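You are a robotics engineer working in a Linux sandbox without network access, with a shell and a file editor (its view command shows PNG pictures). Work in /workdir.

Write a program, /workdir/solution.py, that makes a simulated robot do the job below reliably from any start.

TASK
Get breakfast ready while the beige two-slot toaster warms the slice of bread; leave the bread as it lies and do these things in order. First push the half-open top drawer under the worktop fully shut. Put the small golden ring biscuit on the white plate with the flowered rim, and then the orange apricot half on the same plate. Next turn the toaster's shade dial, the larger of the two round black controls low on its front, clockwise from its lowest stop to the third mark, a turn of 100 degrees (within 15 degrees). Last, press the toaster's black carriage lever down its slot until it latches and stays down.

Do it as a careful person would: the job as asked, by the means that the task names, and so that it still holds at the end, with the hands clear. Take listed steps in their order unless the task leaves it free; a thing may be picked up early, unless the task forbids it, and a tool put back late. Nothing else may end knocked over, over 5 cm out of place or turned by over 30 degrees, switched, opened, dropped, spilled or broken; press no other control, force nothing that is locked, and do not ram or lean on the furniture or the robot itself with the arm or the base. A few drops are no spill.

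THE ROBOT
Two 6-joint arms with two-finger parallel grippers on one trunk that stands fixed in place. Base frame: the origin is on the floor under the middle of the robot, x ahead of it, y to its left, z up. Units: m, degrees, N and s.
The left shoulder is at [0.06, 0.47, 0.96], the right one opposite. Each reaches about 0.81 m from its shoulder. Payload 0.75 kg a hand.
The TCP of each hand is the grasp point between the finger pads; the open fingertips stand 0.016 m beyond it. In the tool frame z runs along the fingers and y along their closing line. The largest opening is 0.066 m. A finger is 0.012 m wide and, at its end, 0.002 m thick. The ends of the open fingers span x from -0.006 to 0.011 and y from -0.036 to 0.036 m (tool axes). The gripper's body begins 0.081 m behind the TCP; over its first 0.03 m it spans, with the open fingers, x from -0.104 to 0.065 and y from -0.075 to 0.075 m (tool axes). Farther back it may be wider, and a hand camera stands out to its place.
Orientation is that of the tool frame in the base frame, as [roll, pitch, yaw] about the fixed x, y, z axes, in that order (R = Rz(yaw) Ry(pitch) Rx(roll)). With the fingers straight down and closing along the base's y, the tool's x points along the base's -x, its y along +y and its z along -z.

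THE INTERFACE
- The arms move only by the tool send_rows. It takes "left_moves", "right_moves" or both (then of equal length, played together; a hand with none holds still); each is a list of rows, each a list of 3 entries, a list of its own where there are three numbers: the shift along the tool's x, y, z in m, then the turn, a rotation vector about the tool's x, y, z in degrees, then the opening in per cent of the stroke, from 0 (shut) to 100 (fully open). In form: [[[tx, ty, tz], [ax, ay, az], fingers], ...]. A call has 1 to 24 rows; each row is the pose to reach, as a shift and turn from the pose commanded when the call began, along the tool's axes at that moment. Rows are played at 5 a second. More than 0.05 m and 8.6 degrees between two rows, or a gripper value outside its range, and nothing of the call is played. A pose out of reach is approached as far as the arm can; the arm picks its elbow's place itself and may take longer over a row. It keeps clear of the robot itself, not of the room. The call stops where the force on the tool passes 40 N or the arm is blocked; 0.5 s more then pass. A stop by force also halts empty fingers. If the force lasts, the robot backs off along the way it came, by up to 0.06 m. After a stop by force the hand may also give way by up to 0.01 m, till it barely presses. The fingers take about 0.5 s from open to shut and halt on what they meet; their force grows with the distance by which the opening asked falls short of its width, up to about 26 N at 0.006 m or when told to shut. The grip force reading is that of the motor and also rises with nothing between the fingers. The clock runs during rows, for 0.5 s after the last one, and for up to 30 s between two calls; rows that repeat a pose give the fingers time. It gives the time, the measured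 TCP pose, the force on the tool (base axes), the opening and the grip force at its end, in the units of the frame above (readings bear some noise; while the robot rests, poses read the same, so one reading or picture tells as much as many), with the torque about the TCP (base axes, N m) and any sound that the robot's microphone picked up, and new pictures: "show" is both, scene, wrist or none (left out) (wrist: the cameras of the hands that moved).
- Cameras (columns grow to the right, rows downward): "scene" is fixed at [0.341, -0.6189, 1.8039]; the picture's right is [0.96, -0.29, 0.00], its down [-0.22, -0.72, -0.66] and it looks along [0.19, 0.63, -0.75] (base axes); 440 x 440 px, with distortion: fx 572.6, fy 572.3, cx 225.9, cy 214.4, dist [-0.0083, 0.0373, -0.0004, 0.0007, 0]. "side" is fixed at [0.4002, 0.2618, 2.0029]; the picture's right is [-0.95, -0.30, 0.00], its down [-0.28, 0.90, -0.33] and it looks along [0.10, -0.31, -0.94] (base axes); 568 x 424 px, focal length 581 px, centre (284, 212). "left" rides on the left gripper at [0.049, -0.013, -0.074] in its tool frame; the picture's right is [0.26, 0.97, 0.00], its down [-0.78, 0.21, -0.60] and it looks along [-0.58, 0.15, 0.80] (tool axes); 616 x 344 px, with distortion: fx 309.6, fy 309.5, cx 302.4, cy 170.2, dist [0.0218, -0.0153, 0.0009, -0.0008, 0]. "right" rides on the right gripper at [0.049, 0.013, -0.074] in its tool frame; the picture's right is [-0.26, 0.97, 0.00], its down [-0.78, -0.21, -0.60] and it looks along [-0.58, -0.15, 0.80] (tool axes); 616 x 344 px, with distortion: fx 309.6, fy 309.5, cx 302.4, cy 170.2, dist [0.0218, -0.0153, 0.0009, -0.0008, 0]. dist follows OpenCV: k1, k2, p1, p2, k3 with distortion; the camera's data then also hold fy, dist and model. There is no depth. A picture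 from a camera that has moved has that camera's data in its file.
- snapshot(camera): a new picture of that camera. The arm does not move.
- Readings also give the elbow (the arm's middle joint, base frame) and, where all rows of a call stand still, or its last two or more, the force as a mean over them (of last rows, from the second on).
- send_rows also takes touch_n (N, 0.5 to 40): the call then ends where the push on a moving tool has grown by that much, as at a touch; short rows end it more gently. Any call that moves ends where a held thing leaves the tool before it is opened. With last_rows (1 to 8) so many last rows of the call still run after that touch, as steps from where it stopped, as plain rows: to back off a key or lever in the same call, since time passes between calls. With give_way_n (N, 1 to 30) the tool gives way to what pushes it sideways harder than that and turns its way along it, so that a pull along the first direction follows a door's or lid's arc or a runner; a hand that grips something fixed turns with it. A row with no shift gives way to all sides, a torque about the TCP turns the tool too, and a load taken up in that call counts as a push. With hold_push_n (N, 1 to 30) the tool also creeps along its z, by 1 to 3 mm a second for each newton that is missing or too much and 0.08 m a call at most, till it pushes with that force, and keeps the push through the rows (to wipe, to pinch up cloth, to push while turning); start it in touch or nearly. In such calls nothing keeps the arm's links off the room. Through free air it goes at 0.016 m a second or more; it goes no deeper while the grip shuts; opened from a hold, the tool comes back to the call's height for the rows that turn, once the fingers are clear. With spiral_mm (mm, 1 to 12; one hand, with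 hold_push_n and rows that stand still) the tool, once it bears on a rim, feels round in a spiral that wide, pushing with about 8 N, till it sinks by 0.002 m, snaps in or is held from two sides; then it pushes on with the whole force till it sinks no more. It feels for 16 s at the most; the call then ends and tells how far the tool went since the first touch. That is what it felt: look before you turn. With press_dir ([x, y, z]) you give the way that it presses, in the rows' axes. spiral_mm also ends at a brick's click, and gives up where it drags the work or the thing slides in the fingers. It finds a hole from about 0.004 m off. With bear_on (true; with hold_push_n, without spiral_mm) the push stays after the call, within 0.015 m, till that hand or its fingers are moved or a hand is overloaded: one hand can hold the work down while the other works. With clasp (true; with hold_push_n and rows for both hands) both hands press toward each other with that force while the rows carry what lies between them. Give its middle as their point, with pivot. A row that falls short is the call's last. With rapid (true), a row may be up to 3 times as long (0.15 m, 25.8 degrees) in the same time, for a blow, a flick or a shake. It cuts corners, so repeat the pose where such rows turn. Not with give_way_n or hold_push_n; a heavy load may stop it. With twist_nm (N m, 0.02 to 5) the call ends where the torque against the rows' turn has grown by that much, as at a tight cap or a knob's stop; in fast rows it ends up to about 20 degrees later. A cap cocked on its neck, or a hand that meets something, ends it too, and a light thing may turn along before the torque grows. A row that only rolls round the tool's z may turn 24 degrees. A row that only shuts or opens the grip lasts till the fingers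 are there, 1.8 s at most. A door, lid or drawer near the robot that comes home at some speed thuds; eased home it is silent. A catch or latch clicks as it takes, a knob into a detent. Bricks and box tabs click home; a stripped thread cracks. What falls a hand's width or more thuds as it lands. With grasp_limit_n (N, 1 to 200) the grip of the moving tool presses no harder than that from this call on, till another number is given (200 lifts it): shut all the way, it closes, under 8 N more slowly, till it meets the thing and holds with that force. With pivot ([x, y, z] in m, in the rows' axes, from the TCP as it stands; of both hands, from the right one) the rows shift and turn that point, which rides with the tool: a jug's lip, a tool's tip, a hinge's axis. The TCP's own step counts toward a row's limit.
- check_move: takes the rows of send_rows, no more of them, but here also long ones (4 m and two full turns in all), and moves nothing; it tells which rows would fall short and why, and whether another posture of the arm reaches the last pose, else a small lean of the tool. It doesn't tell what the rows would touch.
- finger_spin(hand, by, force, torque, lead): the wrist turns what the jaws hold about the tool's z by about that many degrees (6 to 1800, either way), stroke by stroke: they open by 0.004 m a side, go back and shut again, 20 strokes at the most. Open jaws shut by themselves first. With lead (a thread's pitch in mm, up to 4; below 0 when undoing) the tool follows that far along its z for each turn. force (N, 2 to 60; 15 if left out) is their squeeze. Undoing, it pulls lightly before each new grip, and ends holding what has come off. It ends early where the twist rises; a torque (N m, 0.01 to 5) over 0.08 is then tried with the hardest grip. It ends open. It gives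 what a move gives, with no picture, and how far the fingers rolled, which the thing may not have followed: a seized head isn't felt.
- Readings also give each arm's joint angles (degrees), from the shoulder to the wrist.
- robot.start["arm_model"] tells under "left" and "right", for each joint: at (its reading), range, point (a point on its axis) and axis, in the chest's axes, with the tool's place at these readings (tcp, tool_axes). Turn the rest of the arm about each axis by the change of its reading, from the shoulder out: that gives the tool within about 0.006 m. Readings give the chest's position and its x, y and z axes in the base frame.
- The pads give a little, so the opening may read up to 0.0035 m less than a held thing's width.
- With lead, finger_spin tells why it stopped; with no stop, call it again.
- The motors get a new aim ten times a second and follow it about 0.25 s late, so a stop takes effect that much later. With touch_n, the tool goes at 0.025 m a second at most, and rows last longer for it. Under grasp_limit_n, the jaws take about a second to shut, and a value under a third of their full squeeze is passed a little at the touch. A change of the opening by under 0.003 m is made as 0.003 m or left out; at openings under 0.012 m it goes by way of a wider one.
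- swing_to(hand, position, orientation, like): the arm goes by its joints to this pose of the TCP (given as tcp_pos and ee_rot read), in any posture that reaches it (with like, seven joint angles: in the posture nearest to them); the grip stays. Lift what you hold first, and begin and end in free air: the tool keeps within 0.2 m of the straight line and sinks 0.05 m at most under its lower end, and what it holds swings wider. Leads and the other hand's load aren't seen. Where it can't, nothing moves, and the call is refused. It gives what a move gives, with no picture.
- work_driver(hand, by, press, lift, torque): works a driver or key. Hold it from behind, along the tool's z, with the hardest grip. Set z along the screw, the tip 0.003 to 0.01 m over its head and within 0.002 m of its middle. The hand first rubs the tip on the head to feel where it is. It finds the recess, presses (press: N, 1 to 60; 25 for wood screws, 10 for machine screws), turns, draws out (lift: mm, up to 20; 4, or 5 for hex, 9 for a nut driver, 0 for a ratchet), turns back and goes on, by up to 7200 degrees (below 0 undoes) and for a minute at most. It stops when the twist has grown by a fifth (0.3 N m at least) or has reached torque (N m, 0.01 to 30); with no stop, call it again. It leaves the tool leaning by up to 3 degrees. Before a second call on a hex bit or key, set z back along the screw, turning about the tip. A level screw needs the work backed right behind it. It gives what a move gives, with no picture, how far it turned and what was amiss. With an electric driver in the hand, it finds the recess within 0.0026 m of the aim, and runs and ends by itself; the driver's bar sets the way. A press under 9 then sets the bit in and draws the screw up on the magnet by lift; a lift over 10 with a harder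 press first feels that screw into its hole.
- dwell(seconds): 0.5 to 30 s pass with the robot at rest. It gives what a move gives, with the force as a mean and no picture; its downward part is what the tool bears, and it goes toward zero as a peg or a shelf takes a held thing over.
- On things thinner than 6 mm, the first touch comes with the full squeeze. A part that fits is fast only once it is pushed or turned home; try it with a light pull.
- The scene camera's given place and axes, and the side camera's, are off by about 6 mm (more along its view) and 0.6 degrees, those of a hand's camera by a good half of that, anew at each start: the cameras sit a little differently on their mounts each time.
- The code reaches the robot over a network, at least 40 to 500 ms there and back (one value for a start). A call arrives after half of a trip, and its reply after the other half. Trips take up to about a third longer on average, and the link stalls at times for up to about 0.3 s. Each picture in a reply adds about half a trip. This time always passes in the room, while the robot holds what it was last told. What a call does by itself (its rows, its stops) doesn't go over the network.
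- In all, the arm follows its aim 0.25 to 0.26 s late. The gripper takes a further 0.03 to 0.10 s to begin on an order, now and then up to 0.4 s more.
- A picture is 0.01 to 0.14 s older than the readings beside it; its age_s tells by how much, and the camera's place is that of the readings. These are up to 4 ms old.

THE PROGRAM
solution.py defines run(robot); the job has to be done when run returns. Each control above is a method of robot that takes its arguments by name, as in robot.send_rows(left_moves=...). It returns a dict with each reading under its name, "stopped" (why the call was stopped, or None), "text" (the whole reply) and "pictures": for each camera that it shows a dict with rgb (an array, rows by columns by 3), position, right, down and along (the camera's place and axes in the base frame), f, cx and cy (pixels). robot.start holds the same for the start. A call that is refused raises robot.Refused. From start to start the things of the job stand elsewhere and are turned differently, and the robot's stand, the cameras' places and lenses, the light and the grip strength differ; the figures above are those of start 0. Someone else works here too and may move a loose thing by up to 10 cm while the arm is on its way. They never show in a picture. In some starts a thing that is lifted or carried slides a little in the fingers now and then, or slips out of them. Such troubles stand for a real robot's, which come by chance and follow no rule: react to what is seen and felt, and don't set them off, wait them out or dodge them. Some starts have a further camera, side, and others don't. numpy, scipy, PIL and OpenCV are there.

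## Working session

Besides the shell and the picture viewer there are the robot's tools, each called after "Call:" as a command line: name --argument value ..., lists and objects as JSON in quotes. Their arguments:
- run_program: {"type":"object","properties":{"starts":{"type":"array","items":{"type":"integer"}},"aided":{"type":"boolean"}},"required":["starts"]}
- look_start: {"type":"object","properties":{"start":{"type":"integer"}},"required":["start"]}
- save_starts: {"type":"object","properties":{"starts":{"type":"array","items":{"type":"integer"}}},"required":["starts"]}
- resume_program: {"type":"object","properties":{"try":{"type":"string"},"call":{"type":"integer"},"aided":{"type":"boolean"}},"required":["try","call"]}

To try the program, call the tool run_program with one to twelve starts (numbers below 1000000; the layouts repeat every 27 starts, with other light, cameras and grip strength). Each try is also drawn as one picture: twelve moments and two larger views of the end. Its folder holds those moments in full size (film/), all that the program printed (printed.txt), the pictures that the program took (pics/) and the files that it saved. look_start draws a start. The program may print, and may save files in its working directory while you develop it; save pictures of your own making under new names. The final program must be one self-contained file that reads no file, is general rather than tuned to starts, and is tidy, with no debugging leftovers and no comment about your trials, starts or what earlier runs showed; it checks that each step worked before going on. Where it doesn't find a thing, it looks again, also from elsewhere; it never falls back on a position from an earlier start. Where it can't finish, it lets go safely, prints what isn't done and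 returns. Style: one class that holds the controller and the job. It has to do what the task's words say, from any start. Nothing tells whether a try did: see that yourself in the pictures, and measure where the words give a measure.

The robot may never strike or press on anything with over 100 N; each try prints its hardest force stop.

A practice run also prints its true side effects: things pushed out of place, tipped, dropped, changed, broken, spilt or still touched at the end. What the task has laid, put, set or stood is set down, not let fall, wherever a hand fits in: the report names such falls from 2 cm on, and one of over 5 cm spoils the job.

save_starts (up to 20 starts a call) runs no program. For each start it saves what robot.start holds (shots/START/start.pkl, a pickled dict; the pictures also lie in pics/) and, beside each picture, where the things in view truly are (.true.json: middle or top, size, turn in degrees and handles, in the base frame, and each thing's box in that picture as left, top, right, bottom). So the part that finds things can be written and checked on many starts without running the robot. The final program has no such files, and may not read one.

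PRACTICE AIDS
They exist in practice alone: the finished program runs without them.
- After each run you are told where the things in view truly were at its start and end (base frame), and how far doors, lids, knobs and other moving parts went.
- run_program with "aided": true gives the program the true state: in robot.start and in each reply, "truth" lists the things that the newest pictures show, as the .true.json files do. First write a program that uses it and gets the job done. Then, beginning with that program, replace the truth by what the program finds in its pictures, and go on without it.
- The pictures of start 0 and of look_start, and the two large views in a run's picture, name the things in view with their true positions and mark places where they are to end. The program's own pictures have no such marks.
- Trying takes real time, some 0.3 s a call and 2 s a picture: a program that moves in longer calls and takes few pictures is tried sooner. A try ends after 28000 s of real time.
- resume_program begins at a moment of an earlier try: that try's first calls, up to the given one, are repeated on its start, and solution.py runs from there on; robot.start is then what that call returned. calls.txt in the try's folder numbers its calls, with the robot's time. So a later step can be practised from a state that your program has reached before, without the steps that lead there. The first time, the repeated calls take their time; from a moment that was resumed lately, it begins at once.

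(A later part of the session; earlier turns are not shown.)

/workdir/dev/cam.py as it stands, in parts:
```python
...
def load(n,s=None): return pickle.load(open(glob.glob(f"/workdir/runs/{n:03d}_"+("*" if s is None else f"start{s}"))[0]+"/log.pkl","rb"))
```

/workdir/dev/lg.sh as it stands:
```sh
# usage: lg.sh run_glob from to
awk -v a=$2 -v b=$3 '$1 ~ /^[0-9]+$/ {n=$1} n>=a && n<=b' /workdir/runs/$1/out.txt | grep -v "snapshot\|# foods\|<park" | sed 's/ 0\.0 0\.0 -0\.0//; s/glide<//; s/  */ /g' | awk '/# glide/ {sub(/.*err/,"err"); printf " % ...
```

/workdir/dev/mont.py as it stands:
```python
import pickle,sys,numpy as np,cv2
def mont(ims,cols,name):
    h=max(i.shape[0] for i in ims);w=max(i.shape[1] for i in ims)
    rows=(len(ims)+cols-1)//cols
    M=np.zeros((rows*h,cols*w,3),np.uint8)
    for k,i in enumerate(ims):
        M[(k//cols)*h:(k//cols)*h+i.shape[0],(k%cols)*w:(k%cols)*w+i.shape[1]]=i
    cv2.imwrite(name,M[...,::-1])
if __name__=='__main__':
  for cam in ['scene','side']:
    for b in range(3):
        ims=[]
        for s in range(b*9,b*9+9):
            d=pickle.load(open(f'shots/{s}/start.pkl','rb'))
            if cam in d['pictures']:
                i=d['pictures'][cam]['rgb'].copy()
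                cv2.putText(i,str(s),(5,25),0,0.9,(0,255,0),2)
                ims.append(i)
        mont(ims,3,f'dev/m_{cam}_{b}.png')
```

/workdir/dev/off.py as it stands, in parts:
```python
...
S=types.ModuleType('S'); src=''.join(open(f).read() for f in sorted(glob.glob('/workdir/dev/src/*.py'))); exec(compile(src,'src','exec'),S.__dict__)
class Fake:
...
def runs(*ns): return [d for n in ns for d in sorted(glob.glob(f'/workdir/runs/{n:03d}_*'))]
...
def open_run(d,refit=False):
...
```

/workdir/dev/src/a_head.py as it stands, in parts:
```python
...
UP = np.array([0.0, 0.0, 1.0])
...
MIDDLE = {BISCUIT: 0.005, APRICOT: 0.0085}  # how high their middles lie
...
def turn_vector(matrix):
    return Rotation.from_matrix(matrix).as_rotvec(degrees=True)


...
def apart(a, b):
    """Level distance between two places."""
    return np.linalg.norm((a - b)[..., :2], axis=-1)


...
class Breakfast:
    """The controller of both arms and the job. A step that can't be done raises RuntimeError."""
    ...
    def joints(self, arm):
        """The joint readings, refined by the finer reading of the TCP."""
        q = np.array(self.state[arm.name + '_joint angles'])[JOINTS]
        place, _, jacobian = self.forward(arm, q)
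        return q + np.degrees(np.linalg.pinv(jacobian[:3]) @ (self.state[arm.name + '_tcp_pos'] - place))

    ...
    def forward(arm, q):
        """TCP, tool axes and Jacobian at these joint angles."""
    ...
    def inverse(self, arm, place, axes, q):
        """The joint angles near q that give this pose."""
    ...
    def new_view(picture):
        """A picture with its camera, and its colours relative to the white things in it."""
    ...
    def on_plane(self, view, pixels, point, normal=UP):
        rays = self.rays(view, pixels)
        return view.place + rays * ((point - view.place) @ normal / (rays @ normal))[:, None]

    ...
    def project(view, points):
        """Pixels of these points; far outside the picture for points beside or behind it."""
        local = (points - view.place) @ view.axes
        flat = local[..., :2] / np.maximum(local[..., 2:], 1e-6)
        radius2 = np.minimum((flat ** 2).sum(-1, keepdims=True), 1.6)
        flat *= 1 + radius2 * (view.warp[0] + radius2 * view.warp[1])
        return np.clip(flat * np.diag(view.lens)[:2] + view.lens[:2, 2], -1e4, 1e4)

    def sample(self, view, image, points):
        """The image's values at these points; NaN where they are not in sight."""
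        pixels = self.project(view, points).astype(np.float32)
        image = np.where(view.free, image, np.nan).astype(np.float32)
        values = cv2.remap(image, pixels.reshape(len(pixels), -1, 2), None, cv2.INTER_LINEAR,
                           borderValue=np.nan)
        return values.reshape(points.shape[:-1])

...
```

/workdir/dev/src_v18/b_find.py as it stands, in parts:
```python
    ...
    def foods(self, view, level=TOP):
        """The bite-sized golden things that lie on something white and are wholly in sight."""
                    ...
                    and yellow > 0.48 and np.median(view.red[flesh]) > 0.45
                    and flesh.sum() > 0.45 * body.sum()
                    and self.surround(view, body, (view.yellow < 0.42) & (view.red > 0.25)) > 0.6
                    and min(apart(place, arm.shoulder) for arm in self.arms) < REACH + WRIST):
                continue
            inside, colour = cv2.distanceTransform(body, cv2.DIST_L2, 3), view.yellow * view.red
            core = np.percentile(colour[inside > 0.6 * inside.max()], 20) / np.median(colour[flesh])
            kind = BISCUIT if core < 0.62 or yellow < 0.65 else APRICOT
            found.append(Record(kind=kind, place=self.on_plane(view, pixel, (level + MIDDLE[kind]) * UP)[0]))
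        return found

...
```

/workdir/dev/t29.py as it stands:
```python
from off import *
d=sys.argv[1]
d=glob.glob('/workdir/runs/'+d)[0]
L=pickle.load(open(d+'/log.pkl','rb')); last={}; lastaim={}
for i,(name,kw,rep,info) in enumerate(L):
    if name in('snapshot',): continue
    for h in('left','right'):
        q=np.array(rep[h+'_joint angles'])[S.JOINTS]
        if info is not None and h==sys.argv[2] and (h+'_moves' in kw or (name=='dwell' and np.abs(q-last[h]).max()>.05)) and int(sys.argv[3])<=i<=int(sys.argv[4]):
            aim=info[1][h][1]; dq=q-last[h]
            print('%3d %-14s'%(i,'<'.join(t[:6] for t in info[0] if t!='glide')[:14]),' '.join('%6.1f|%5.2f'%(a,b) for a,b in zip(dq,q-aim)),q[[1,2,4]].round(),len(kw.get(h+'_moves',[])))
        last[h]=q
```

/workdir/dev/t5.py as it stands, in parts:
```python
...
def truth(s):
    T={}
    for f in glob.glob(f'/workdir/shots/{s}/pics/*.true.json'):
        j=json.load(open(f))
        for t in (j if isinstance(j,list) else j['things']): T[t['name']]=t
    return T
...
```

```bash
cd /workdir; f(){ sh dev/lg.sh $1 $2 $3 400 | grep -v "plate_sightings" | sed 's/ 0\.000[0-9] 0\.0 -0\.0//; s/ tilt / t/' | cut -c1-165; }; awk '/^13[5-9] |^14[0-9] /{p=1} /^150 /{p=0} p' runs/021_start13/out.txt | grep -v "snapshot\|plate_sightings" | sed 's/ 0\.000[0-9] 0\.0 -0\.0//; s/  */ /g' | cut -c1-160; f 021_start10 184 193; f 021_start16 238 252; grep "plate_sightings" runs/021_start16/out.txt | sed 's/array//g; s/  */ /g'
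```

```text
135 r glide<look_at<sight_food [ 575. -87.6 1006. ] tilt 27.0 F [-25. -18. -10.] w 0.0655 0.0 0.0 0.0 -0.0
 # glide True goal [ 576.8 -86.6 1013.8] err [-1.8 -1.1 -7.3]
138 r glide<look_at<sight_food [ 619. -157.6 1008.6] tilt 27.5 F [-29. -15. -10.] w 0.0655 0.1 0.0 0.0 -0.0
 # glide True goal [ 621.2 -159.1 1013.8] err [-1.7 1.7 -4.6]
 # level_near 0.9115
 # foods [{kind=apricot half place=[ 0.6551 -0.1111 0.92 ]}]
 # foods [{kind=apricot half place=[ 0.6545 -0.1114 0.92 ]}]
 # sight_food [ 0.6548 -0.1113 0.9115]
 # stance {place=[ 0.6525 -0.1122 0.9265] gap=0.0119 h21 t49}
 # plate_stance {gap=-1}
 # relay_stance {place=[ 0.6028 -0.069 0.9276] gap=0.009 h36 t35}
143 r glide<pick [ 609.9 -127.2 961.7] tilt 48.6 F [22. 14. -0.] w 0.0655 0.0 0.0 0.0 -0.0
 # glide True goal [ 610.5 -128.4 963. ] err [-0.6 1.6 -1.1]
 # foods []
 # pick False
146 r glide<shift<park [ 533.8 -156.3 1004.9] tilt 49.2 F [16. 12. -1.] w 0.0655 0.2 0.0 0.0 -0.0
 # glide True goal [ 535.5 -156. 1002.4] err [-1.7 0.4 2.3]
147 r swing<station<park [ 305.5 -469.5 1145.7] tilt 4.2 F [12. 1. 8.] w 0.0655 0.1 0.0 0.0 -0.0
 # foods [{kind=apricot half place=[ 0.6577 -0.1358 0.9185]} {kind=ring biscuit place=[0.6499 0.0996 0.915 ]}]
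 # overview [ 0.6577 -0.1358 0.9185]
 # stance {gap=-1}
 # stance {place=[ 0.6426 -0.1442 0.9269] gap=0.0125 h29 t45}

185 l pick [600.8 -62.1 935.1] t58.7 F [-22. 23. 1.] w 0.0659 0.0 apri[600 -65 918]/0 err [ 0.2 0.1 -3.1]
186 l pick [601.8 -63.6 928.2] t59.9 F [ 13. -16. 10.] w 0.0655 0.0 apri[600 -65 918]/0 err [ 1.2 -1.3 4.5]
187 l fingers<pick [602.7 -63.6 934.9] t60.2 F [-15. 18. -2.] w 0.0659 0.1 apri[600 -65 918]/0
188 l fingers<pick [604.7 -64.4 941. ] t61.4 F [ 15. -17. 2.] w 0.0107 1.2 apri[597 -62 918]/0 STOP in row 1 (left hand): the held thing left the tool; the commanded
189 l steady<fingers<pick [605.1 -63.6 941.7] t61.3 F [ 11. -13. 2.] w 0.0 5.2 apri[596 -61 918]/0
190 l fingers<pick [604.9 -63.7 941.7] t61.2 F [-7. 7. -4.] w 0.0 5.0 apri[596 -61 918]/0
191 l fingers<pick [605.1 -63.4 943. ] t61.1 F [-12. 15. -4.] w 0.0659 0.0 apri[596 -61 918]/0
 # pick False err [ 0. 0. -1.7]


 # read_dial -1.6978
239 r fingers<set_dial [ 644.4 -146.8 956.4] t57.1 F [ 9. 6. -3.] w 0.0659 0.1
240 r fingers<set_dial [ 644.6 -147.3 955.6] t57.0 F [10. 8. -3.] w 0.0446 0.1
241 r set_dial [ 664.3 -147.7 953.7] t59.0 F [-21. -19. -1.] w 0.0446 0.0 err [-0.8 -0.5 -0.8]
242 r set_dial [ 682.3 -147. 953.1] t58.7 F [-23. -17. -0.] w 0.0446 0.0 err [-2.3 -0.8 -1.7]
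243 r fingers<set_dial [ 681.5 -147.8 949.5] t58.6 F [20. 16. -1.] w 0.0446 0.1
244 r fingers<set_dial [ 680. -149.6 942.2] t57.9 F [14. 13. -3.] w 0.0097 3.5 0.0001 0.2 -0.0
245 r width<fingers<set_dial [ 680.1 -150.7 941.8] t57.6 F [2. 2. 1.] w 0.0 25.2 0.0001 1.1 -0.0 STOP in row 1 (right hand): the held thing left the tool; the comman
246 r steady<width<fingers<set_dial [ 680.1 -150.7 941.8] t57.6 F [2. 3. 1.] w 0.0 25.7 0.0001 0.9 -0.0
247 r fingers<set_dial [ 679.9 -150.4 942.5] t57.5 F [-19. -16. -6.] w 0.0 25.2 0.0001 0.6 -0.0
248 r fingers<set_dial [ 681.2 -149. 943.9] t57.9 F [18. 16. 1.] w 0.0437 0.0
249 r shift<set_dial [ 655.6 -149. 940.3] t57.8 F [23. 19. -3.] w 0.0437 0.1 err [-0.6 0.3 -3.7]
250 r fingers<set_dial [ 656.2 -148.5 941.1] t58.0 F [-8. -8. -5.] w 0.0437 0.0
251 r fingers<set_dial [ 655.6 -148.4 941. ] t57.7 F [ 7. 5. -2.] w 0.0659 0.0
252 r read_dial<set_dial [ 644.2 -149.6 952.6] t56.6 F [19. 17. -2.] w 0.0659 0.1 err [-0.9 0.2 -2.6]

96 snapshot {'camera': 'scene'} snapshot<plate_sightings
97 snapshot {'camera': 'side'} snapshot<plate_sightings
 # plate_sightings {'scene': ([0.63456873, 0.105 , 0.931 ]), 'side': ([0.65656873, 0.103 , 0.931 ])}
107 snapshot {'camera': 'scene'} snapshot<plate_sightings<plate_moved
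108 snapshot {'camera': 'side'} snapshot<plate_sightings<plate_moved
 # plate_sightings {'side': ([0.65656873, 0.103 , 0.931 ])}
123 snapshot {'camera': 'scene'} snapshot<plate_sightings<plate_moved
124 snapshot {'camera': 'side'} snapshot<plate_sightings<plate_moved
 # plate_sightings {'side': ([0.65556873, 0.104 , 0.931 ])}
139 snapshot {'camera': 'scene'} snapshot<plate_sightings
140 snapshot {'camera': 'side'} snapshot<plate_sightings
 # plate_sightings {'scene': ([0.63356873, 0.104 , 0.931 ]), 'side': ([0.65656873, 0.102 , 0.931 ])}
150 snapshot {'camera': 'scene'} snapshot<plate_sightings<plate_moved
151 snapshot {'camera': 'side'} snapshot<plate_sightings<plate_moved
 # plate_sightings {'scene': ([0.63656873, 0.104 , 0.931 ]), 'side': ([0.65656873, 0.102 , 0.931 ])}
154 snapshot {'camera': 'scene'} snapshot<plate_sightings
155 snapshot {'camera': 'side'} snapshot<plate_sightings
 # plate_sightings {'scene': ([0.63456873, 0.105 , 0.931 ]), 'side': ([0.65656873, 0.103 , 0.931 ])}
165 snapshot {'camera': 'scene'} snapshot<plate_sightings<plate_moved
166 snapshot {'camera': 'side'} snapshot<plate_sightings<plate_moved
 # plate_sightings {'scene': ([0.63356873, 0.105 , 0.931 ]), 'side': ([0.65656873, 0.103 , 0.931 ])}
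179 snapshot {'camera': 'scene'} snapshot<plate_sightings<plate_moved
180 snapshot {'camera': 'side'} snapshot<plate_sightings<plate_moved
 # plate_sightings {'scene': ([0.63456873, 0.104 , 0.931 ]), 'side': ([0.65656873, 0.103 , 0.931 ])}
190 snapshot {'camera': 'scene'} snapshot<plate_sightings
191 snapshot {'camera': 'side'} snapshot<plate_sightings
 # plate_sightings {'scene': ([0.63356873, 0.104 , 0.931 ]), 'side': ([0.65656873, 0.102 , 0.931 ])}
201 snapshot {'camera': 'scene'} snapshot<plate_sightings<plate_moved
202 snapshot {'camera': 'side'} snapshot<plate_sightings<plate_moved
 # plate_sightings {'scene': ([0.63456873, 0.103 , 0.931 ]), 'side': ([0.65356873, 0.105 , 0.931 ])}
215 snapshot {'camera': 'scene'} snapshot<plate_sightings<plate_moved
216 snapshot {'camera': 'side'} snapshot<plate_sightings<plate_moved
 # plate_sightings {'side': ([0.65556873, 0.103 , 0.931 ])}
```

```bash
cd /workdir; cat dev/show.py; grep -n "snapshot" runs/021_start15/out.txt | sed -n '24,34p' | cut -c1-100; grep "snapshot.*pick" runs/021_start13/out.txt | cut -c1-60; grep "snapshot.*sight_food" runs/021_start13/out.txt | cut -c1-10 | tr '\n' ' '
```

```text
import sys,glob,cv2,pickle,numpy as np
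sys.path.insert(0,'/workdir/dev')
from mont import mont
# usage: show.py cols scale run[_start]:i,j-k ...
cols=int(sys.argv[1]); k=float(sys.argv[2]); ims=[]
for arg in sys.argv[3:]:
    r,idx=arg.split(':'); a=r.split('_')
    run=glob.glob(f'/workdir/runs/{int(a[0]):03d}_'+(f'start{a[1]}' if len(a)>1 else '*'))[0]; L=pickle.load(open(run+'/log.pkl','rb'))
    for x in idx.split(','):
        x=x.split('-')
        for n in range(int(x[0]),min(len(L),int(x[-1])+1)):
            if L[n][0]!='snapshot': continue
            c=L[n][1]['camera']; i=L[n][2]['pictures'][c]['rgb']
            if c in('left','right'): i=i[::-1,::-1]
            i=cv2.resize(np.ascontiguousarray(i),None,fx=k,fy=k,interpolation=cv2.INTER_CUBIC if k>1 else cv2.INTER_AREA)
            cv2.putText(i,f'{r}:{n}{c[0]}',(5,20),0,0.6,(0,255,0),2); ims.append(i)
mont(ims,cols,'/workdir/dev/a.png')
83:94 snapshot {'camera': 'scene'} snapshot<plate_sightings
84:95 snapshot {'camera': 'side'} snapshot<plate_sightings
87:98 snapshot {'camera': 'left'} snapshot<look<look_at<sight_plate
91:101 snapshot {'camera': 'left'} snapshot<look<look_at<sight_food
94:104 snapshot {'camera': 'left'} snapshot<look<look_at<sight_food
99:105 snapshot {'camera': 'scene'} snapshot<plate_sightings<plate_moved
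100:106 snapshot {'camera': 'side'} snapshot<plate_sightings<plate_moved
106:109 snapshot {'camera': 'left'} snapshot<look<pick
123:119 snapshot {'camera': 'scene'} snapshot<plate_sightings<plate_moved
124:120 snapshot {'camera': 'side'} snapshot<plate_sightings<plate_moved
137:129 snapshot {'camera': 'scene'} snapshot<views<overview
108 snapshot {'camera': 'left'} snapshot<look<pick
145 snapshot {'camera': 'right'} snapshot<look<pick
166 snapshot {'camera': 'right'} snapshot<look<pick
187 snapshot {'camera': 'right'} snapshot<look<pick
208 snapshot {'camera': 'right'} snapshot<look<pick
227 snapshot {'camera': 'right'} snapshot<look<pick
263 snapshot {'camera': 'left'} snapshot<look<pick
100 snapsh 103 snapsh 137 snapsh 140 snapsh 156 snapsh 161 snapsh 177 snapsh 182 snapsh 198 snapsh 203 snapsh 219 snapsh 222 snapsh 255 snapsh 258 snapsh 
```

```bash
cd /workdir; python3 dev/show.py 2 0.9 21_15:138-141 21_13:145,227 21_16:147-149
```

```text
(no output)
```

View /workdir/dev/a.png

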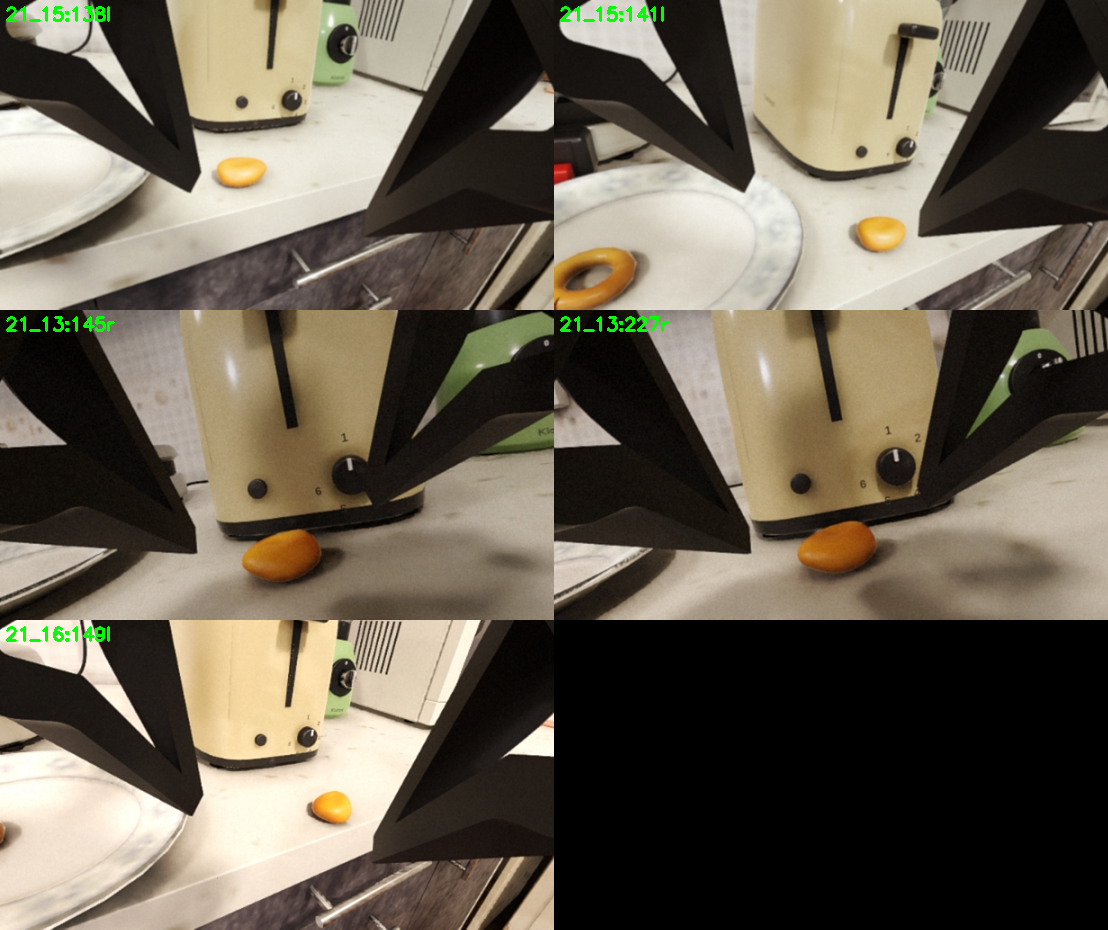

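```bash
cd /workdir/dev; cat > t40.py <<'E'
from off import *
import collections
R=collections.defaultdict(list)
for d in runs(*map(int,sys.argv[1:])):
    L=pickle.load(open(d+'/log.pkl','rb')); j=S.Breakfast(Fake(L)); last={}
    prev=None
    for i,(nm,kw,rep,info) in enumerate(L):
        if nm=='snapshot' or info is None: continue
        h=kw.get('hand') or ('left' if 'left_moves' in kw else 'right' if 'right_moves' in kw else None)
        j.state=rep
        if h and info[0][0]=='fingers' and h in last:
            a=getattr(j,h); q=j.joints(a); ph='ease' if 'grasp_limit_n' not in kw else 'shut' if kw[h+'_moves'][0][2]==0 else 'open'
            R[(info[0][1],ph)].append((d[-7:],i,(np.array(rep[h+'_tcp_pos'])-last[h][0])*1e3,q-last[h][1],q-info[1][h][1]))
        for a in j.arms: last[a.name]=(np.array(rep[a.name+'_tcp_pos']),j.joints(a))
for k,v in sorted(R.items()):
    z=np.array([x[2][2] for x in v]); print(k,len(v),'dz mean %.1f sd %.1f min %.1f max %.1f'%(z.mean(),z.std(),z.min(),z.max()),'dq',np.mean([x[3] for x in v],0).round(2)[[1,2,4]],np.std([x[3] for x in v],0).round(2)[[1,2,4]])
    if k[0] in('pick','set_dial','let_go'):
        for x in v:
            if abs(x[2][2])>3.4: print('     ',x[0],x[1],x[2].round(1),x[3].round(1),x[4].round(1))
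E
python3 t40.py 20 21
```

```text
('let_go', 'ease') 34 dz mean 0.9 sd 2.0 min -4.2 max 7.6 dq [-0.01 -0.07 -0.14] [0.09 0.36 0.31]
      start11 215 [ 1.5 -0.4  7.6] [ 0.   0.  -1.2 -0.2  0.5 -0. ] [ 0.1  2.2 -0.6 -0.1  0.8  0.1]
      start13 276 [ 1.5 -0.4  3.6] [-0.   0.3 -1.1 -0.   0.4 -0.2] [-0.   2.5 -0.4  0.2  0.6 -0.3]
      start14 161 [0.8 0.1 4.2] [-0.  -0.2 -0.1 -0.2 -0.2 -0. ] [ 0.   1.8  0.7  0.  -0.   0. ]
      _start7 202 [ 0.5 -0.4  6. ] [-0.  -0.2 -0.5  0.1  0.3 -0.1] [-0.   2.1 -0.   0.1  0.6  0. ]
      _start9 165 [ 0.4 -0.1 -4.2] [ 0.   0.1  0.6 -0.1 -0.7  0.1] [ 0.   2.2  1.2  0.1 -0.4  0. ]
('let_go', 'open') 34 dz mean 0.5 sd 1.3 min -4.3 max 3.3 dq [-0.02 -0.04 -0.  ] [0.04 0.24 0.25]
      start11 216 [-0.2  0.3 -4.3] [-0.  -0.   0.8 -0.  -0.6  0. ] [ 0.1  2.2  0.2 -0.1  0.2  0.1]
('park', 'ease') 47 dz mean 0.5 sd 0.6 min -0.4 max 3.5 dq [-0.04 -0.   -0.04] [0.04 0.08 0.09]
('park', 'open') 47 dz mean 0.7 sd 0.5 min -0.4 max 2.9 dq [-0.03 -0.06 -0.04] [0.03 0.09 0.17]
('pick', 'ease') 38 dz mean 1.8 sd 2.2 min -0.1 max 8.7 dq [-0.05 -0.16  0.02] [0.12 0.42 0.28]
      start10 151 [1.3 0.4 3.7] [-0.  -0.1 -0.5 -0.1  0.3  0. ] [ 0.1  1.8  0.3 -0.3  0.4  0.3]
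      start10 187 [1.  0.  6.5] [-0.  -0.1 -0.9  0.1  0.7 -0.3] [ 0.   2.  -0.3  0.2  0.9 -0.2]
      start13 230 [1.2 1.1 5.8] [ 0.  -0.  -0.9  0.2  0.5 -0.2] [ 0.1  2.  -0.3  0.5  0.8 -0.3]
      start15 247 [ 1.3 -0.5  8.7] [-0.1 -0.3 -0.7  0.2  0.1 -0.4] [ 0.   1.8 -0.   0.4  0.2 -0.4]
      start15 249 [ 0.9 -0.4  7.1] [-0.  -0.1 -0.8  0.1  0.2 -0.3] [ 0.1  1.9 -0.1  0.3  0.4 -0.3]
      start16 114 [ 1.8 -1.2  6.5] [ 0.   0.1 -1.3  0.2  0.7  0. ] [ 0.   2.1 -0.7  0.3  0.8 -0. ]
      _start5 166 [0.8 0.5 4. ] [-0.   0.  -0.7 -0.   0.5  0. ] [ 0.   2.1 -0.1  0.   0.7  0.1]
('pick', 'open') 2 dz mean 1.1 sd 0.8 min 0.3 max 1.9 dq [-0.01 -0.17  0.19] [0.01 0.16 0.2 ]
('pick', 'shut') 36 dz mean 1.8 sd 1.6 min -1.0 max 6.3 dq [-0.06 -0.11 -0.1 ] [0.06 0.26 0.27]
      start10 188 [ 1.8 -0.9  6. ] [ 0.  -0.  -0.5 -1.  -0.5  0.9] [ 0.1  1.9 -0.8 -0.7  0.4  0.7]
      start14 152 [ 0.7 -0.2  4. ] [-0.1 -0.1 -0.3  0.5  0.  -0.7] [ 0.   1.8  0.6  0.6  0.1 -0.8]
      start15 248 [1.1 0.  6.3] [-0.1 -0.1 -0.7  0.3  0.2 -0.1] [-0.   1.6 -0.7  0.7  0.5 -0.5]
      start16 209 [ 0.5 -0.5  4.5] [-0.  -0.  -0.7  0.4  0.3 -0.4] [ 0.   1.9 -0.2  0.7  0.4 -0.5]
      _start7 187 [ 0.6 -0.1  5.1] [-0.1 -0.2 -0.5  0.5  0.3 -0.7] [-0.   1.6  0.8  0.7  0.3 -0.8]
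('press_lever', 'ease') 24 dz mean 0.7 sd 0.7 min -0.5 max 2.0 dq [-0.03 -0.02 -0.07] [0.03 0.1  0.13]
('press_lever', 'open') 12 dz mean 1.2 sd 0.5 min 0.6 max 2.0 dq [-0.03 -0.05 -0.14] [0.02 0.07 0.13]
('press_lever', 'shut') 12 dz mean 1.3 sd 0.9 min -0.1 max 3.6 dq [-0.05 -0.13  0.11] [0.03 0.13 0.2 ]
('set_dial', 'ease') 156 dz mean 0.7 sd 1.1 min -4.1 max 3.8 dq [-0.   -0.09 -0.03] [0.05 0.22 0.16]
      start10 248 [0.7 0.9 3.8] [-0.   0.  -0.7  0.3  0.1 -0.5] [ 0.   1.9  0.2  0.4  0.2 -0.2]
      start11 256 [0.6 1.  3.7] [ 0.   0.  -0.7  0.3  0.2 -0.6] [ 0.1  2.1 -0.   0.5  0.4 -0.4]
      start13 301 [0.6 1.6 3.8] [ 0.   0.  -0.8  0.5  0.1 -0.8] [ 0.   2.1 -0.1  0.9  0.3 -0.8]
      start16 243 [-0.9 -0.7 -4.1] [ 0.  -0.1  0.8 -0.3 -0.2  0.4] [ 0.1  1.9  1.4 -0.   0.1  0.5]
      _start5 237 [0.8 0.9 3.8] [-0.   0.1 -0.8  0.4  0.2 -0.4] [ 0.   2.1 -0.2  0.6  0.4 -0.4]
('set_dial', 'open') 117 dz mean 0.7 sd 0.6 min -1.2 max 2.3 dq [-0.02 -0.05 -0.03] [0.02 0.09 0.18]
('set_dial', 'shut') 39 dz mean -0.0 sd 1.9 min -6.6 max 3.1 dq [-0.04  0.09 -0.08] [0.04 0.35 0.19]
      start16 244 [-1.5 -2.3 -6.6] [-0.1 -0.2  1.2  0.1 -0.2  0.5] [-0.   1.8  2.6  0.1 -0.2  1. ]
      start16 293 [-0.4 -1.1 -5. ] [-0.1 -0.1  0.9 -0.1 -0.6  0.2] [-0.1  1.9  2.1 -0.3 -0.5  0.8]
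      _start6 238 [ 0.  -1.8 -4.1] [-0.2 -0.1  0.7  0.1 -0.3 -0.1] [-0.1  2.1  0.8  0.5  0.1 -0.3]
('shut_drawer', 'ease') 13 dz mean 1.5 sd 0.8 min 0.1 max 3.3 dq [-0.2  -0.01 -0.07] [0.14 0.08 0.1 ]
('shut_drawer', 'shut') 13 dz mean 2.3 sd 0.6 min 1.2 max 3.2 dq [-0.23 -0.17  0.01] [0.11 0.06 0.17]
```

```bash
cd /workdir/dev; cat > t41.py <<'E'
from off import *
for d in runs(20,21):
    L=pickle.load(open(d+'/log.pkl','rb')); j=S.Breakfast(Fake(L)); out=[]
    for a in j.arms:
        E=[]
        for i,(nm,kw,rep,info) in enumerate(L):
            if nm=='snapshot' or info is None: continue
            if not(kw.get('hand')==a.name or a.name+'_moves' in kw): continue
            q=np.array(rep[a.name+'_joint angles'])[S.JOINTS]
            if q[2]>(45 if a.name=='left' else 62): continue
            j.state=rep; R=S.Rotation.from_euler('xyz',rep[a.name+'_ee_rot'],degrees=True).as_matrix(); p=np.array(rep[a.name+'_tcp_pos'])
            p0,R0,_=j.forward(a,q); q2=j.inverse(a,p,R,q)
            E.append(np.r_[(p-p0)*1e3,S.turn_vector(R@R0.T),(q2-j.joints(a))[[1,2,4]]])
        E=np.array(E)
        if len(E): print(d[-7:],a.name[0],len(E),E.mean(0).round(2),E.std(0).round(2)[[0,2,4,7]])
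E
python3 t41.py; python3 - <<'E'
import pickle
L=pickle.load(open('/workdir/runs/020_start2/log.pkl','rb'))
print([(L[i][0],round(L[i][2]['time']-L[i-1][2]['time'],1)) for i in range(112,127)])
print(L[0][2]['arm_model']['left'])
E
```

```text
_start2 l 44 [-0.23  0.08  0.12  0.   -0.01  0.02 -0.06  0.14 -0.13] [0.26 0.52 0.06 0.14]
_start2 r 56 [-0.31 -0.06  0.09 -0.    0.01 -0.01 -0.03  0.07 -0.07] [0.2  0.42 0.05 0.08]
start10 l 31 [ 0.1   0.02  0.03  0.   -0.    0.01  0.04 -0.09  0.07] [0.26 0.41 0.05 0.19]
start10 r 59 [ 0.13  0.06  0.17  0.   -0.01  0.01  0.03 -0.06  0.06] [0.21 0.41 0.05 0.09]
start11 l 32 [-0.02 -0.17 -0.12 -0.   -0.01 -0.   -0.02  0.03 -0.02] [0.2  0.41 0.05 0.15]
start11 r 66 [ 0.03 -0.23 -0.24 -0.01 -0.01 -0.   -0.04  0.09 -0.09] [0.24 0.45 0.05 0.08]
start12 l 22 [ 0.06  0.03 -0.03  0.03  0.   -0.    0.05 -0.1   0.08] [0.28 0.41 0.05 0.18]
start12 r 58 [-0.03 -0.05 -0.   -0.    0.    0.01 -0.01  0.03 -0.04] [0.21 0.45 0.05 0.07]
start13 l 29 [ 0.17  0.1   0.05  0.01 -0.    0.01  0.03 -0.07  0.07] [0.27 0.43 0.06 0.1 ]
start13 r 79 [ 0.12  0.   -0.01 -0.01 -0.01 -0.01  0.03 -0.05  0.05] [0.2  0.42 0.05 0.11]
start14 l 16 [-0.04  0.    0.17 -0.    0.   -0.   -0.    0.01 -0.01] [0.25 0.48 0.04 0.12]
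start14 r 50 [-0.    0.04  0.09 -0.   -0.01  0.    0.01 -0.01  0.01] [0.18 0.41 0.05 0.06]
start15 l 27 [-0.17  0.14  0.08 -0.01  0.   -0.   -0.11  0.22 -0.17] [0.28 0.43 0.05 0.2 ]
start15 r 2 [ 0.15  0.31 -0.19 -0.05  0.    0.01  0.08 -0.12  0.13] [0.23 0.18 0.07 0.02]
start16 l 38 [ 0.24  0.34 -0.1   0.01  0.02  0.03  0.02 -0.05  0.04] [0.16 0.48 0.05 0.16]
start16 r 83 [ 0.23 -0.03  0.11 -0.   -0.01 -0.01  0.03 -0.08  0.08] [0.22 0.42 0.05 0.08]
_start5 l 33 [-0.08  0.06  0.01  0.01  0.01 -0.   -0.05  0.1  -0.09] [0.24 0.36 0.05 0.17]
_start5 r 64 [ 0.01 -0.1   0.03  0.   -0.02 -0.   -0.01  0.03 -0.03] [0.22 0.4  0.04 0.07]
_start6 l 16 [ 0.14  0.05 -0.31  0.03  0.02  0.02  0.05 -0.12  0.1 ] [0.27 0.29 0.06 0.09]
_start6 r 54 [-0.   -0.05 -0.04 -0.    0.01 -0.   -0.    0.01 -0.01] [0.21 0.43 0.05 0.07]
_start7 l 22 [-0.03 -0.1   0.09 -0.02 -0.01  0.   -0.01  0.03 -0.02] [0.4  0.53 0.07 0.19]
_start7 r 56 [ 0.05 -0.14  0.21  0.01 -0.01 -0.01 -0.    0.   -0.  ] [0.23 0.45 0.05 0.08]
_start8 l 11 [-0.06  0.09 -0.32 -0.01  0.03 -0.01 -0.04  0.09 -0.07] [0.11 0.4  0.04 0.09]
_start8 r 37 [ 0.1  -0.04 -0.29 -0.02  0.01  0.   -0.01  0.01 -0.01] [0.24 0.38 0.05 0.09]
_start9 l 20 [-0.01 -0.08  0.09 -0.    0.   -0.    0.03 -0.07  0.06] [0.26 0.37 0.04 0.12]
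_start9 r 52 [ 0.04 -0.07 -0.02 -0.01  0.01 -0.01  0.01 -0.02  0.02] [0.16 0.38 0.05 0.09]
[('send_rows', 1.6), ('send_rows', 0.8), ('send_rows', 3.1), ('send_rows', 0.8), ('send_rows', 1.6), ('send_rows', 1.0), ('send_rows', 1.2), ('swing_to', 0.9), ('send_rows', 1.1), ('swing_to', 0.9), ('send_rows', 1.2), ('swing_to', 0.8), ('send_rows', 1.3), ('swing_to', 0.8), ('send_rows', 2.1)]
{'at': [-0.13, -19.33, 0.0, 90.84, 0.09, 108.86, -0.21], 'range': [[-175.0, 175.0], [-104.0, 70.0], [0.0, 0.0], [2.0, 178.0], [-175.0, 175.0], [-105.0, 126.0], [-175.0, 175.0]], 'point': [[0.06, 0.47, -0.048], [0.06, 0.47, 0.0], [0.06, 0.47, 0.0], [0.0169, 0.4699, 0.3028], [0.2066, 0.4703, 0.3662], [0.3014, 0.4705, 0.3979], [0.3007, 0.4704, 0.2932]], 'axis': [[0.0, 0.0, -1.0], [-0.0023, 1.0, 0.0], [0.0, 0.0, 0.0], [-0.0023, 1.0, 0.0], [-0.9484, -0.0021, -0.3171], [-0.0018, 1.0, -0.0015], [0.0065, 0.0015, 1.0]], 'slides': [False, False, False, False, False, False, False], 'tcp': [0.3002, 0.4703, 0.1982], 'tool_axes': [[-1.0, 0.001, 0.0057], [0.001, 1.0, -0.0015], [-0.0057, -0.0015, -1.0]]}
```

```bash
cd /workdir/dev; python3 t29.py 021_start15 left 232 252 | cut -c1-125; echo; python3 t29.py 021_start16 left 100 118| cut -c1-125; echo; python3 t29.py 021_start16 right 234 252| cut -c1-125
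```

```text
232 look<look_a<si    0.1|-0.00    0.4| 0.38   -0.5| 0.60    0.3|-0.06    0.0| 0.15   -0.2| 0.13 [26. 53. 75.] 0
235 look<look_a<si    0.1|-0.06    0.1| 1.20   -0.4|-0.67   -0.1|-0.02    0.1| 0.96    0.1|-0.22 [51. 25. 75.] 0
237 look_a<sight_    -8.2| 0.02   -1.9| 2.18    2.7| 1.87    4.3| 0.23   -2.0|-0.58   -8.2|-0.13 [50. 28. 73.] 5
242 pick              9.8|-0.03    3.7| 0.64    9.6| 0.59  -30.2| 0.42  -28.6| 0.34   41.5|-0.40 [53. 38. 44.] 7
243 look<pick         0.0|-0.03    0.0| 0.64   -0.1| 0.49    0.0| 0.42    0.0| 0.34    0.0|-0.40 [53. 37. 44.] 0
245 pick             -1.1| 0.17    9.1| 0.46   -6.9| 1.03  -12.2|-0.02  -10.1| 0.37    9.5| 0.10 [62. 30. 34.] 6
246 pick              0.1| 0.29    0.2| 0.14    1.6|-0.20   -3.0|-0.91   -2.0| 0.14    3.3| 0.81 [62. 32. 32.] 5
247 finger<pick      -0.1|-0.04   -0.3| 1.76   -0.7|-0.09    0.2| 0.37    0.1| 0.20   -0.4|-0.37 [62. 31. 32.] 1
248 finger<pick       0.0|-0.04   -0.1| 1.66   -0.7|-0.79    0.3| 0.67    0.2| 0.40   -0.1|-0.47 [62. 31. 32.] 1
249 finger<pick       0.0| 0.08   -0.1| 1.96   -0.7|-0.12    0.1| 0.27    0.3| 0.37   -0.3|-0.27 [62. 30. 33.] 1
250 finger<pick       0.0| 0.08    0.0| 1.96    0.0|-0.12   -0.1| 0.17    0.0| 0.37    0.3| 0.03 [62. 30. 33.] 1
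251 shift<park        3.9|-0.06  -23.4| 3.12   37.6| 0.14  -20.8| 0.04   -5.4| 0.05   25.5| 0.35 [39. 68. 27.] 6

101 look_a<sight_    -6.7| 0.03   20.0| 0.98  -19.2|-0.22   -3.9| 0.14   -4.9| 0.88    8.3|-0.27 [39. 45. 71.] 6
102 look<look_a<si   -0.1|-0.07    0.0| 0.98   -0.2|-0.42    0.0| 0.14    0.0| 0.88    0.0|-0.27 [39. 45. 71.] 0
104 look_a<sight_    -9.1|-0.00   -1.1| 3.20    2.1|-0.81    4.9|-0.03   -0.9| 0.77   -9.9| 0.11 [38. 47. 70.] 4
105 look<look_a<si    0.0|-0.00   -0.1| 3.10    0.0|-0.81    0.0|-0.03    0.0| 0.77    0.0| 0.11 [38. 47. 70.] 0
109 pick              2.5|-0.17   -0.9| 0.01   14.2| 0.65   -1.7| 0.18  -20.2| 0.08    2.9|-0.56 [37. 61. 50.] 5
110 look<pick         0.0|-0.17    0.0| 0.01    0.1| 0.75    0.0| 0.18   -0.1|-0.02    0.0|-0.56 [37. 61. 50.] 0
112 pick              0.1|-0.13   13.9|-0.33  -21.5| 2.07   -0.1| 0.07    7.5|-0.72    0.4|-0.30 [51. 40. 57.] 6
113 pick              0.0|-0.12    0.3|-0.27    1.7| 0.20    0.0|-0.29   -2.2| 0.33    0.1|-0.21 [51. 41. 55.] 5
114 finger<pick       0.0| 0.05    0.1| 2.08   -1.3|-0.68    0.2| 0.30    0.7| 0.88    0.0|-0.02 [51. 40. 56.] 1
115 finger<pick      -0.1|-0.05    0.0| 2.08    0.1|-0.58   -0.3| 0.00   -0.3| 0.58   -0.2|-0.22 [51. 40. 56.] 1
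116 width<finger<p    0.0|-0.05    0.0| 2.08    0.0|-0.58    0.0| 0.00    0.0| 0.58    0.0|-0.22 [51. 40. 56.] 1
117 carry             0.0|-0.05    1.4| 1.09   -8.7|-0.35   -0.2|-0.21    7.5| 0.50    0.2| 0.01 [52. 31. 63.] 5
118 width<carry       0.0|-0.05    0.0| 1.09    0.0|-0.35    0.1|-0.11    0.0| 0.50    0.0| 0.01 [52. 31. 63.] 1

236 read_d<set_di    -2.8| 0.26    5.7| 0.24  -10.8| 0.90    6.2| 0.21   -0.7| 0.20   -9.1| 0.13 [39. 68. 37.] 4
239 finger<set_di     0.0| 0.13    0.0| 2.06   -0.1| 0.43   -0.2| 0.07    0.0| 0.32    0.1| 0.15 [39. 68. 37.] 1
240 finger<set_di    -0.1| 0.03    0.0| 2.06    0.1| 0.53    0.1| 0.17   -0.2| 0.12   -0.2|-0.05 [39. 68. 37.] 1
241 set_di            1.9|-0.11   10.2| 0.27  -17.5| 1.05   -1.2| 0.41   15.8|-0.04  -19.3|-0.09 [50. 50. 53.] 5
242 set_di           -1.1| 0.30    4.9|-0.17   -9.4| 1.89    3.4|-0.01    1.7|-0.03   -5.3| 0.50 [54. 41. 54.] 5
243 finger<set_di     0.0| 0.16   -0.1| 1.84    0.8| 1.44   -0.3|-0.03   -0.2| 0.15    0.4| 0.47 [54. 42. 54.] 1
244 finger<set_di    -0.1| 0.06   -0.1| 1.74    1.2| 2.64    0.1| 0.07   -0.3|-0.15    0.5| 0.97 [54. 43. 54.] 1
245 width<finger<s   -0.1|-0.04    0.0| 1.74   -0.1| 2.54    0.4| 0.47    0.2| 0.05   -0.2| 0.77 [54. 43. 54.] 1
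247 finger<set_di     0.0| 0.12    0.0| 1.96   -0.2| 0.43    0.3| 0.56    0.1| 0.43   -0.3|-0.23 [54. 43. 54.] 1
248 finger<set_di     0.0| 0.12    0.0| 1.96    0.0| 0.43   -0.4| 0.16   -0.6|-0.17    0.3| 0.07 [54. 43. 54.] 1
249 shift<set_di      1.6|-0.00   -5.9| 2.86   11.9| 0.23   -4.1| 0.30   -2.0| 0.33    7.2| 0.06 [48. 54. 52.] 4
250 finger<set_di     0.0| 0.16    0.0| 1.99    0.0| 0.72   -0.3|-0.05   -0.2| 0.10    0.1| 0.23 [48. 54. 51.] 1
251 finger<set_di     0.0| 0.16    0.0| 1.99   -0.2| 0.52    0.6| 0.55    0.2| 0.30   -0.3|-0.07 [48. 54. 52.] 1
252 read_d<set_di    -2.2| 0.22   -8.8| 2.81   13.5| 0.07    1.6| 0.24  -14.0| 0.63   17.1|-0.07 [40. 68. 38.] 5
```

```bash
cd /workdir/dev; cat > t42.py <<'E'
from off import *
# cache views with truth for foods
out=[]
for d in runs(17,18,19,20,21):
    j,V,T,L=open_run(d)
    for c,vs in V.items():
        for v in vs:
            if 'plate_moved' in v.tags or ('plate_sightings' in v.tags): continue
            if c!='fixed' and not any(t in v.tags for t in('sight_food','pick','sight_plate','overview')) and not('calibrate' in v.tags and v.i%27>=15): continue
            cam=L[v.i][1]['camera']
            out.append(dict(run=d[-11:].strip('/'),i=v.i,cam=cam,tag=next((t for t in('sight_food','pick','sight_plate','overview','calibrate') if t in v.tags)),pic={**L[v.i][2]['pictures'][cam]},place=v.place,axes=v.axes,free=np.packbits(v.free),truth={k:np.array(t['centre']) for k,t in v.truth.items() if k in S.MIDDLE}))
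import json
for s in range(40):
    st=pickle.load(open(f'/workdir/shots/{s}/start.pkl','rb'))
    for cam in('scene','side'):
        if cam in st['pictures']:
            T=json.load(open(f'/workdir/shots/{s}/pics/000_{cam}.true.json')); T=T if isinstance(T,list) else T['things']
            v=S.Breakfast.new_view(st['pictures'][cam])
            out.append(dict(run=f'shot{s}',i=0,cam=cam,tag='overview',pic=st['pictures'][cam],place=v.place,axes=v.axes,free=np.packbits(v.free),truth={t['name']:np.array(t['centre']) for t in T if t['name'] in S.MIDDLE}))
pickle.dump(out,open('FV.pkl','wb')); print(len(out))
E
python3 t42.py; cat > t43.py <<'E'
from off import *
import collections
FV=pickle.load(open('FV.pkl','rb')); L=pickle.load(open(runs(20)[0]+'/log.pkl','rb')); j=S.Breakfast(Fake(L))
def view(e):
    v=j.new_view(e['pic']); v.place,v.axes=e['place'],e['axes']; v.free=np.unpackbits(e['free'])[:v.red.size].reshape(v.red.shape)>0; return v
if __name__=='__main__':
  C=collections.Counter(); bad=collections.defaultdict(list); F=collections.defaultdict(list)
  for n,e in enumerate(FV):
    v=view(e); fs=j.foods(v); key=(e['cam'] if e['cam'] in('scene','side') else 'hand',e['tag']); used=set()
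    for k,c in e['truth'].items():
        ring=c+0.024*np.array([[1,0,0],[-1,0,0],[0,1,0],[0,-1,0],[0,0,0],[0,0,.4]])
        m=[i for i,f in enumerate(fs) if S.apart(f.place,c)<(0.04 if key[0]!='hand' else .025)]; m=sorted(m,key=lambda i:S.apart(fs[i].place,c))[:1]; used|=set(m)
        if not np.isfinite(j.sample(v,v.red,ring[None])).all() or c[2]>.93: continue
        r='miss' if not m else 'ok' if fs[m[0]].kind==k else 'wrong'
        C[key+(k[:4],r)]+=1
        if m: F[key+(k[:4],)].append([S.apart(fs[m[0]].place,c)*1e3]+list(getattr(fs[m[0]],'feat',[])))
        if r!='ok': bad[key+(k[:4],r)].append(f"{n}:{e['run'][-7:]}/{e['i']}")
    for i,f in enumerate(fs):
        if i not in used: C[key+('-','false')]+=1; bad[key+('-','false')].append(f"{n}:{e['run'][-7:]}/{e['i']}{f.place[:2].round(2)}")
  for k in sorted(C):
    if k[3]=='ok': x=np.array(F[k[:3]]); print(k,C[k],x.min(0).round(2),np.median(x,0).round(2),x.max(0).round(2))
    else: print('    ',k[2:],k[:2],C[k],*bad[k][:6])
E
python3 - <<'E'
p='/workdir/dev/src/b_find.py'; s=open(p).read()
s=s.replace("found.append(Record(kind=kind, place=self.on_plane(view, pixel, (level + MIDDLE[kind]) * UP)[0]))","found.append(Record(kind=kind, place=self.on_plane(view, pixel, (level + MIDDLE[kind]) * UP)[0], feat=(core, yellow, np.median(view.red[flesh]), np.percentile(view.yellow[flesh], 90))))")
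open(p,'w').write(s)
E
python3 t43.py
```

```text
653
     ('apri', 'miss') ('hand', 'calibrate') 1 496:_start6/47
('hand', 'calibrate', 'apri', 'ok') 29 [0.55 0.81 0.74 0.84 0.82] [2.85 1.   0.8  1.01 0.84] [6.87 1.05 0.83 1.1  0.87]
     ('ring', 'miss') ('hand', 'calibrate') 1 181:start20/23
('hand', 'calibrate', 'ring', 'ok') 65 [0.18 0.16 0.53 0.69 0.65] [2.82 0.36 0.61 0.89 0.73] [9.25 0.71 0.7  0.98 0.78]
     ('apri', 'miss') ('hand', 'pick') 5 117:_start3/147 326:start13/145 330:start13/166 334:start13/187 338:start13/208
('hand', 'pick', 'apri', 'ok') 36 [0.35 0.65 0.68 0.78 0.81] [4.27 0.94 0.8  0.94 0.85] [13.85  1.05  0.84  1.02  0.87]
('hand', 'pick', 'ring', 'ok') 24 [0.38 0.24 0.67 0.64 0.75] [3.59 0.28 0.72 0.74 0.78] [10.58  0.48  0.74  0.85  0.81]
     ('apri', 'miss') ('hand', 'sight_food') 1 447:start16/161
('hand', 'sight_food', 'apri', 'ok') 73 [1.   0.43 0.56 0.76 0.69] [3.35 0.83 0.74 1.   0.8 ] [11.49  1.04  0.85  1.07  0.88]
     ('apri', 'wrong') ('hand', 'sight_food') 33 9:_start0/139 12:_start0/190 74:_start2/292 78:_start2/324 137:_start4/177 163:_start2/179
     ('ring', 'miss') ('hand', 'sight_food') 1 259:start11/102
('hand', 'sight_food', 'ring', 'ok') 47 [0.78 0.16 0.59 0.79 0.73] [3.11 0.22 0.68 0.88 0.77] [9.37 0.26 0.72 0.95 0.81]
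('hand', 'sight_plate', 'apri', 'ok') 21 [1.45 0.64 0.72 0.79 0.81] [3.4  0.99 0.84 0.84 0.86] [6.8  1.01 0.85 1.   0.88]
     ('ring', 'miss') ('hand', 'sight_plate') 1 431:start16/100
('hand', 'sight_plate', 'ring', 'ok') 64 [0.66 0.14 0.53 0.77 0.68] [3.54 0.22 0.63 0.93 0.75] [13.35  0.39  0.7   0.99  0.79]
     ('-', 'false') ('scene', 'overview') 1 619:shot23/0[ 0.5 -0.2]
     ('apri', 'miss') ('scene', 'overview') 2 27:_start0/218 152:_start4/205
('scene', 'overview', 'apri', 'ok') 150 [0.57 0.93 0.67 0.99 0.75] [11.69  1.06  0.73  1.03  0.81] [38.46  1.15  0.79  1.06  0.84]
     ('ring', 'miss') ('scene', 'overview') 2 27:_start0/218 152:_start4/205
('scene', 'overview', 'ring', 'ok') 150 [1.24 0.18 0.51 0.7  0.61] [13.26  0.32  0.58  0.86  0.69] [36.81  0.91  0.63  0.95  0.76]
     ('-', 'false') ('side', 'overview') 3 602:shot14/0[0.56 0.04] 610:shot18/0[ 0.48 -0.13] 644:shot35/0[ 0.5 -0.2]
('side', 'overview', 'apri', 'ok') 42 [1.41 0.95 0.66 1.01 0.77] [6.63 1.06 0.75 1.05 0.81] [17.62  1.11  0.78  1.08  0.83]
('side', 'overview', 'ring', 'ok') 42 [0.73 0.11 0.52 0.82 0.6 ] [5.36 0.19 0.57 0.92 0.67] [14.82  0.26  0.61  0.96  0.74]
```

```bash
cd /workdir/dev; cat > t44.py <<'E'
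from t43 import *
from mont import mont
ims=[]
for n in map(int,sys.argv[1:]):
    e=FV[n]; v=view(e); fs=j.foods(v)
    pts=[f.place for f in fs if all(S.apart(f.place,c)>.04 for c in e['truth'].values())] or [c for c in e['truth'].values() if all(S.apart(f.place,c)>.03 for f in fs) and np.isfinite(j.sample(v,v.red,c[None,None])).all()][:1]
    for p in pts:
        u=j.project(v,p); r=40 if e['cam'] in('scene','side') else 80
        im=cv2.resize(cv2.getRectSubPix(np.ascontiguousarray(v.raw),(2*r,2*r),tuple(map(float,u))),(200,200),interpolation=cv2.INTER_CUBIC); cv2.putText(im,str(n),(5,20),0,.6,(0,255,0),2); ims.append(im)
        print(n,[np.round(f.feat,2) for f in fs if f.place is p])
mont(ims,6,'/workdir/dev/a.png')
E
python3 t44.py 619 602 610 644 27 152 117 447 259 431 496 181
```

```text
619 [array([1.  , 0.56, 0.52, 0.59], dtype=float32)]
602 [array([0.78, 0.56, 0.47, 0.63], dtype=float32)]
610 [array([1.26, 0.52, 0.48, 0.59], dtype=float32)]
644 [array([0.98, 0.58, 0.48, 0.63], dtype=float32)]
27 []
152 []
117 []
447 []
259 []
431 []
496 []
181 []
```

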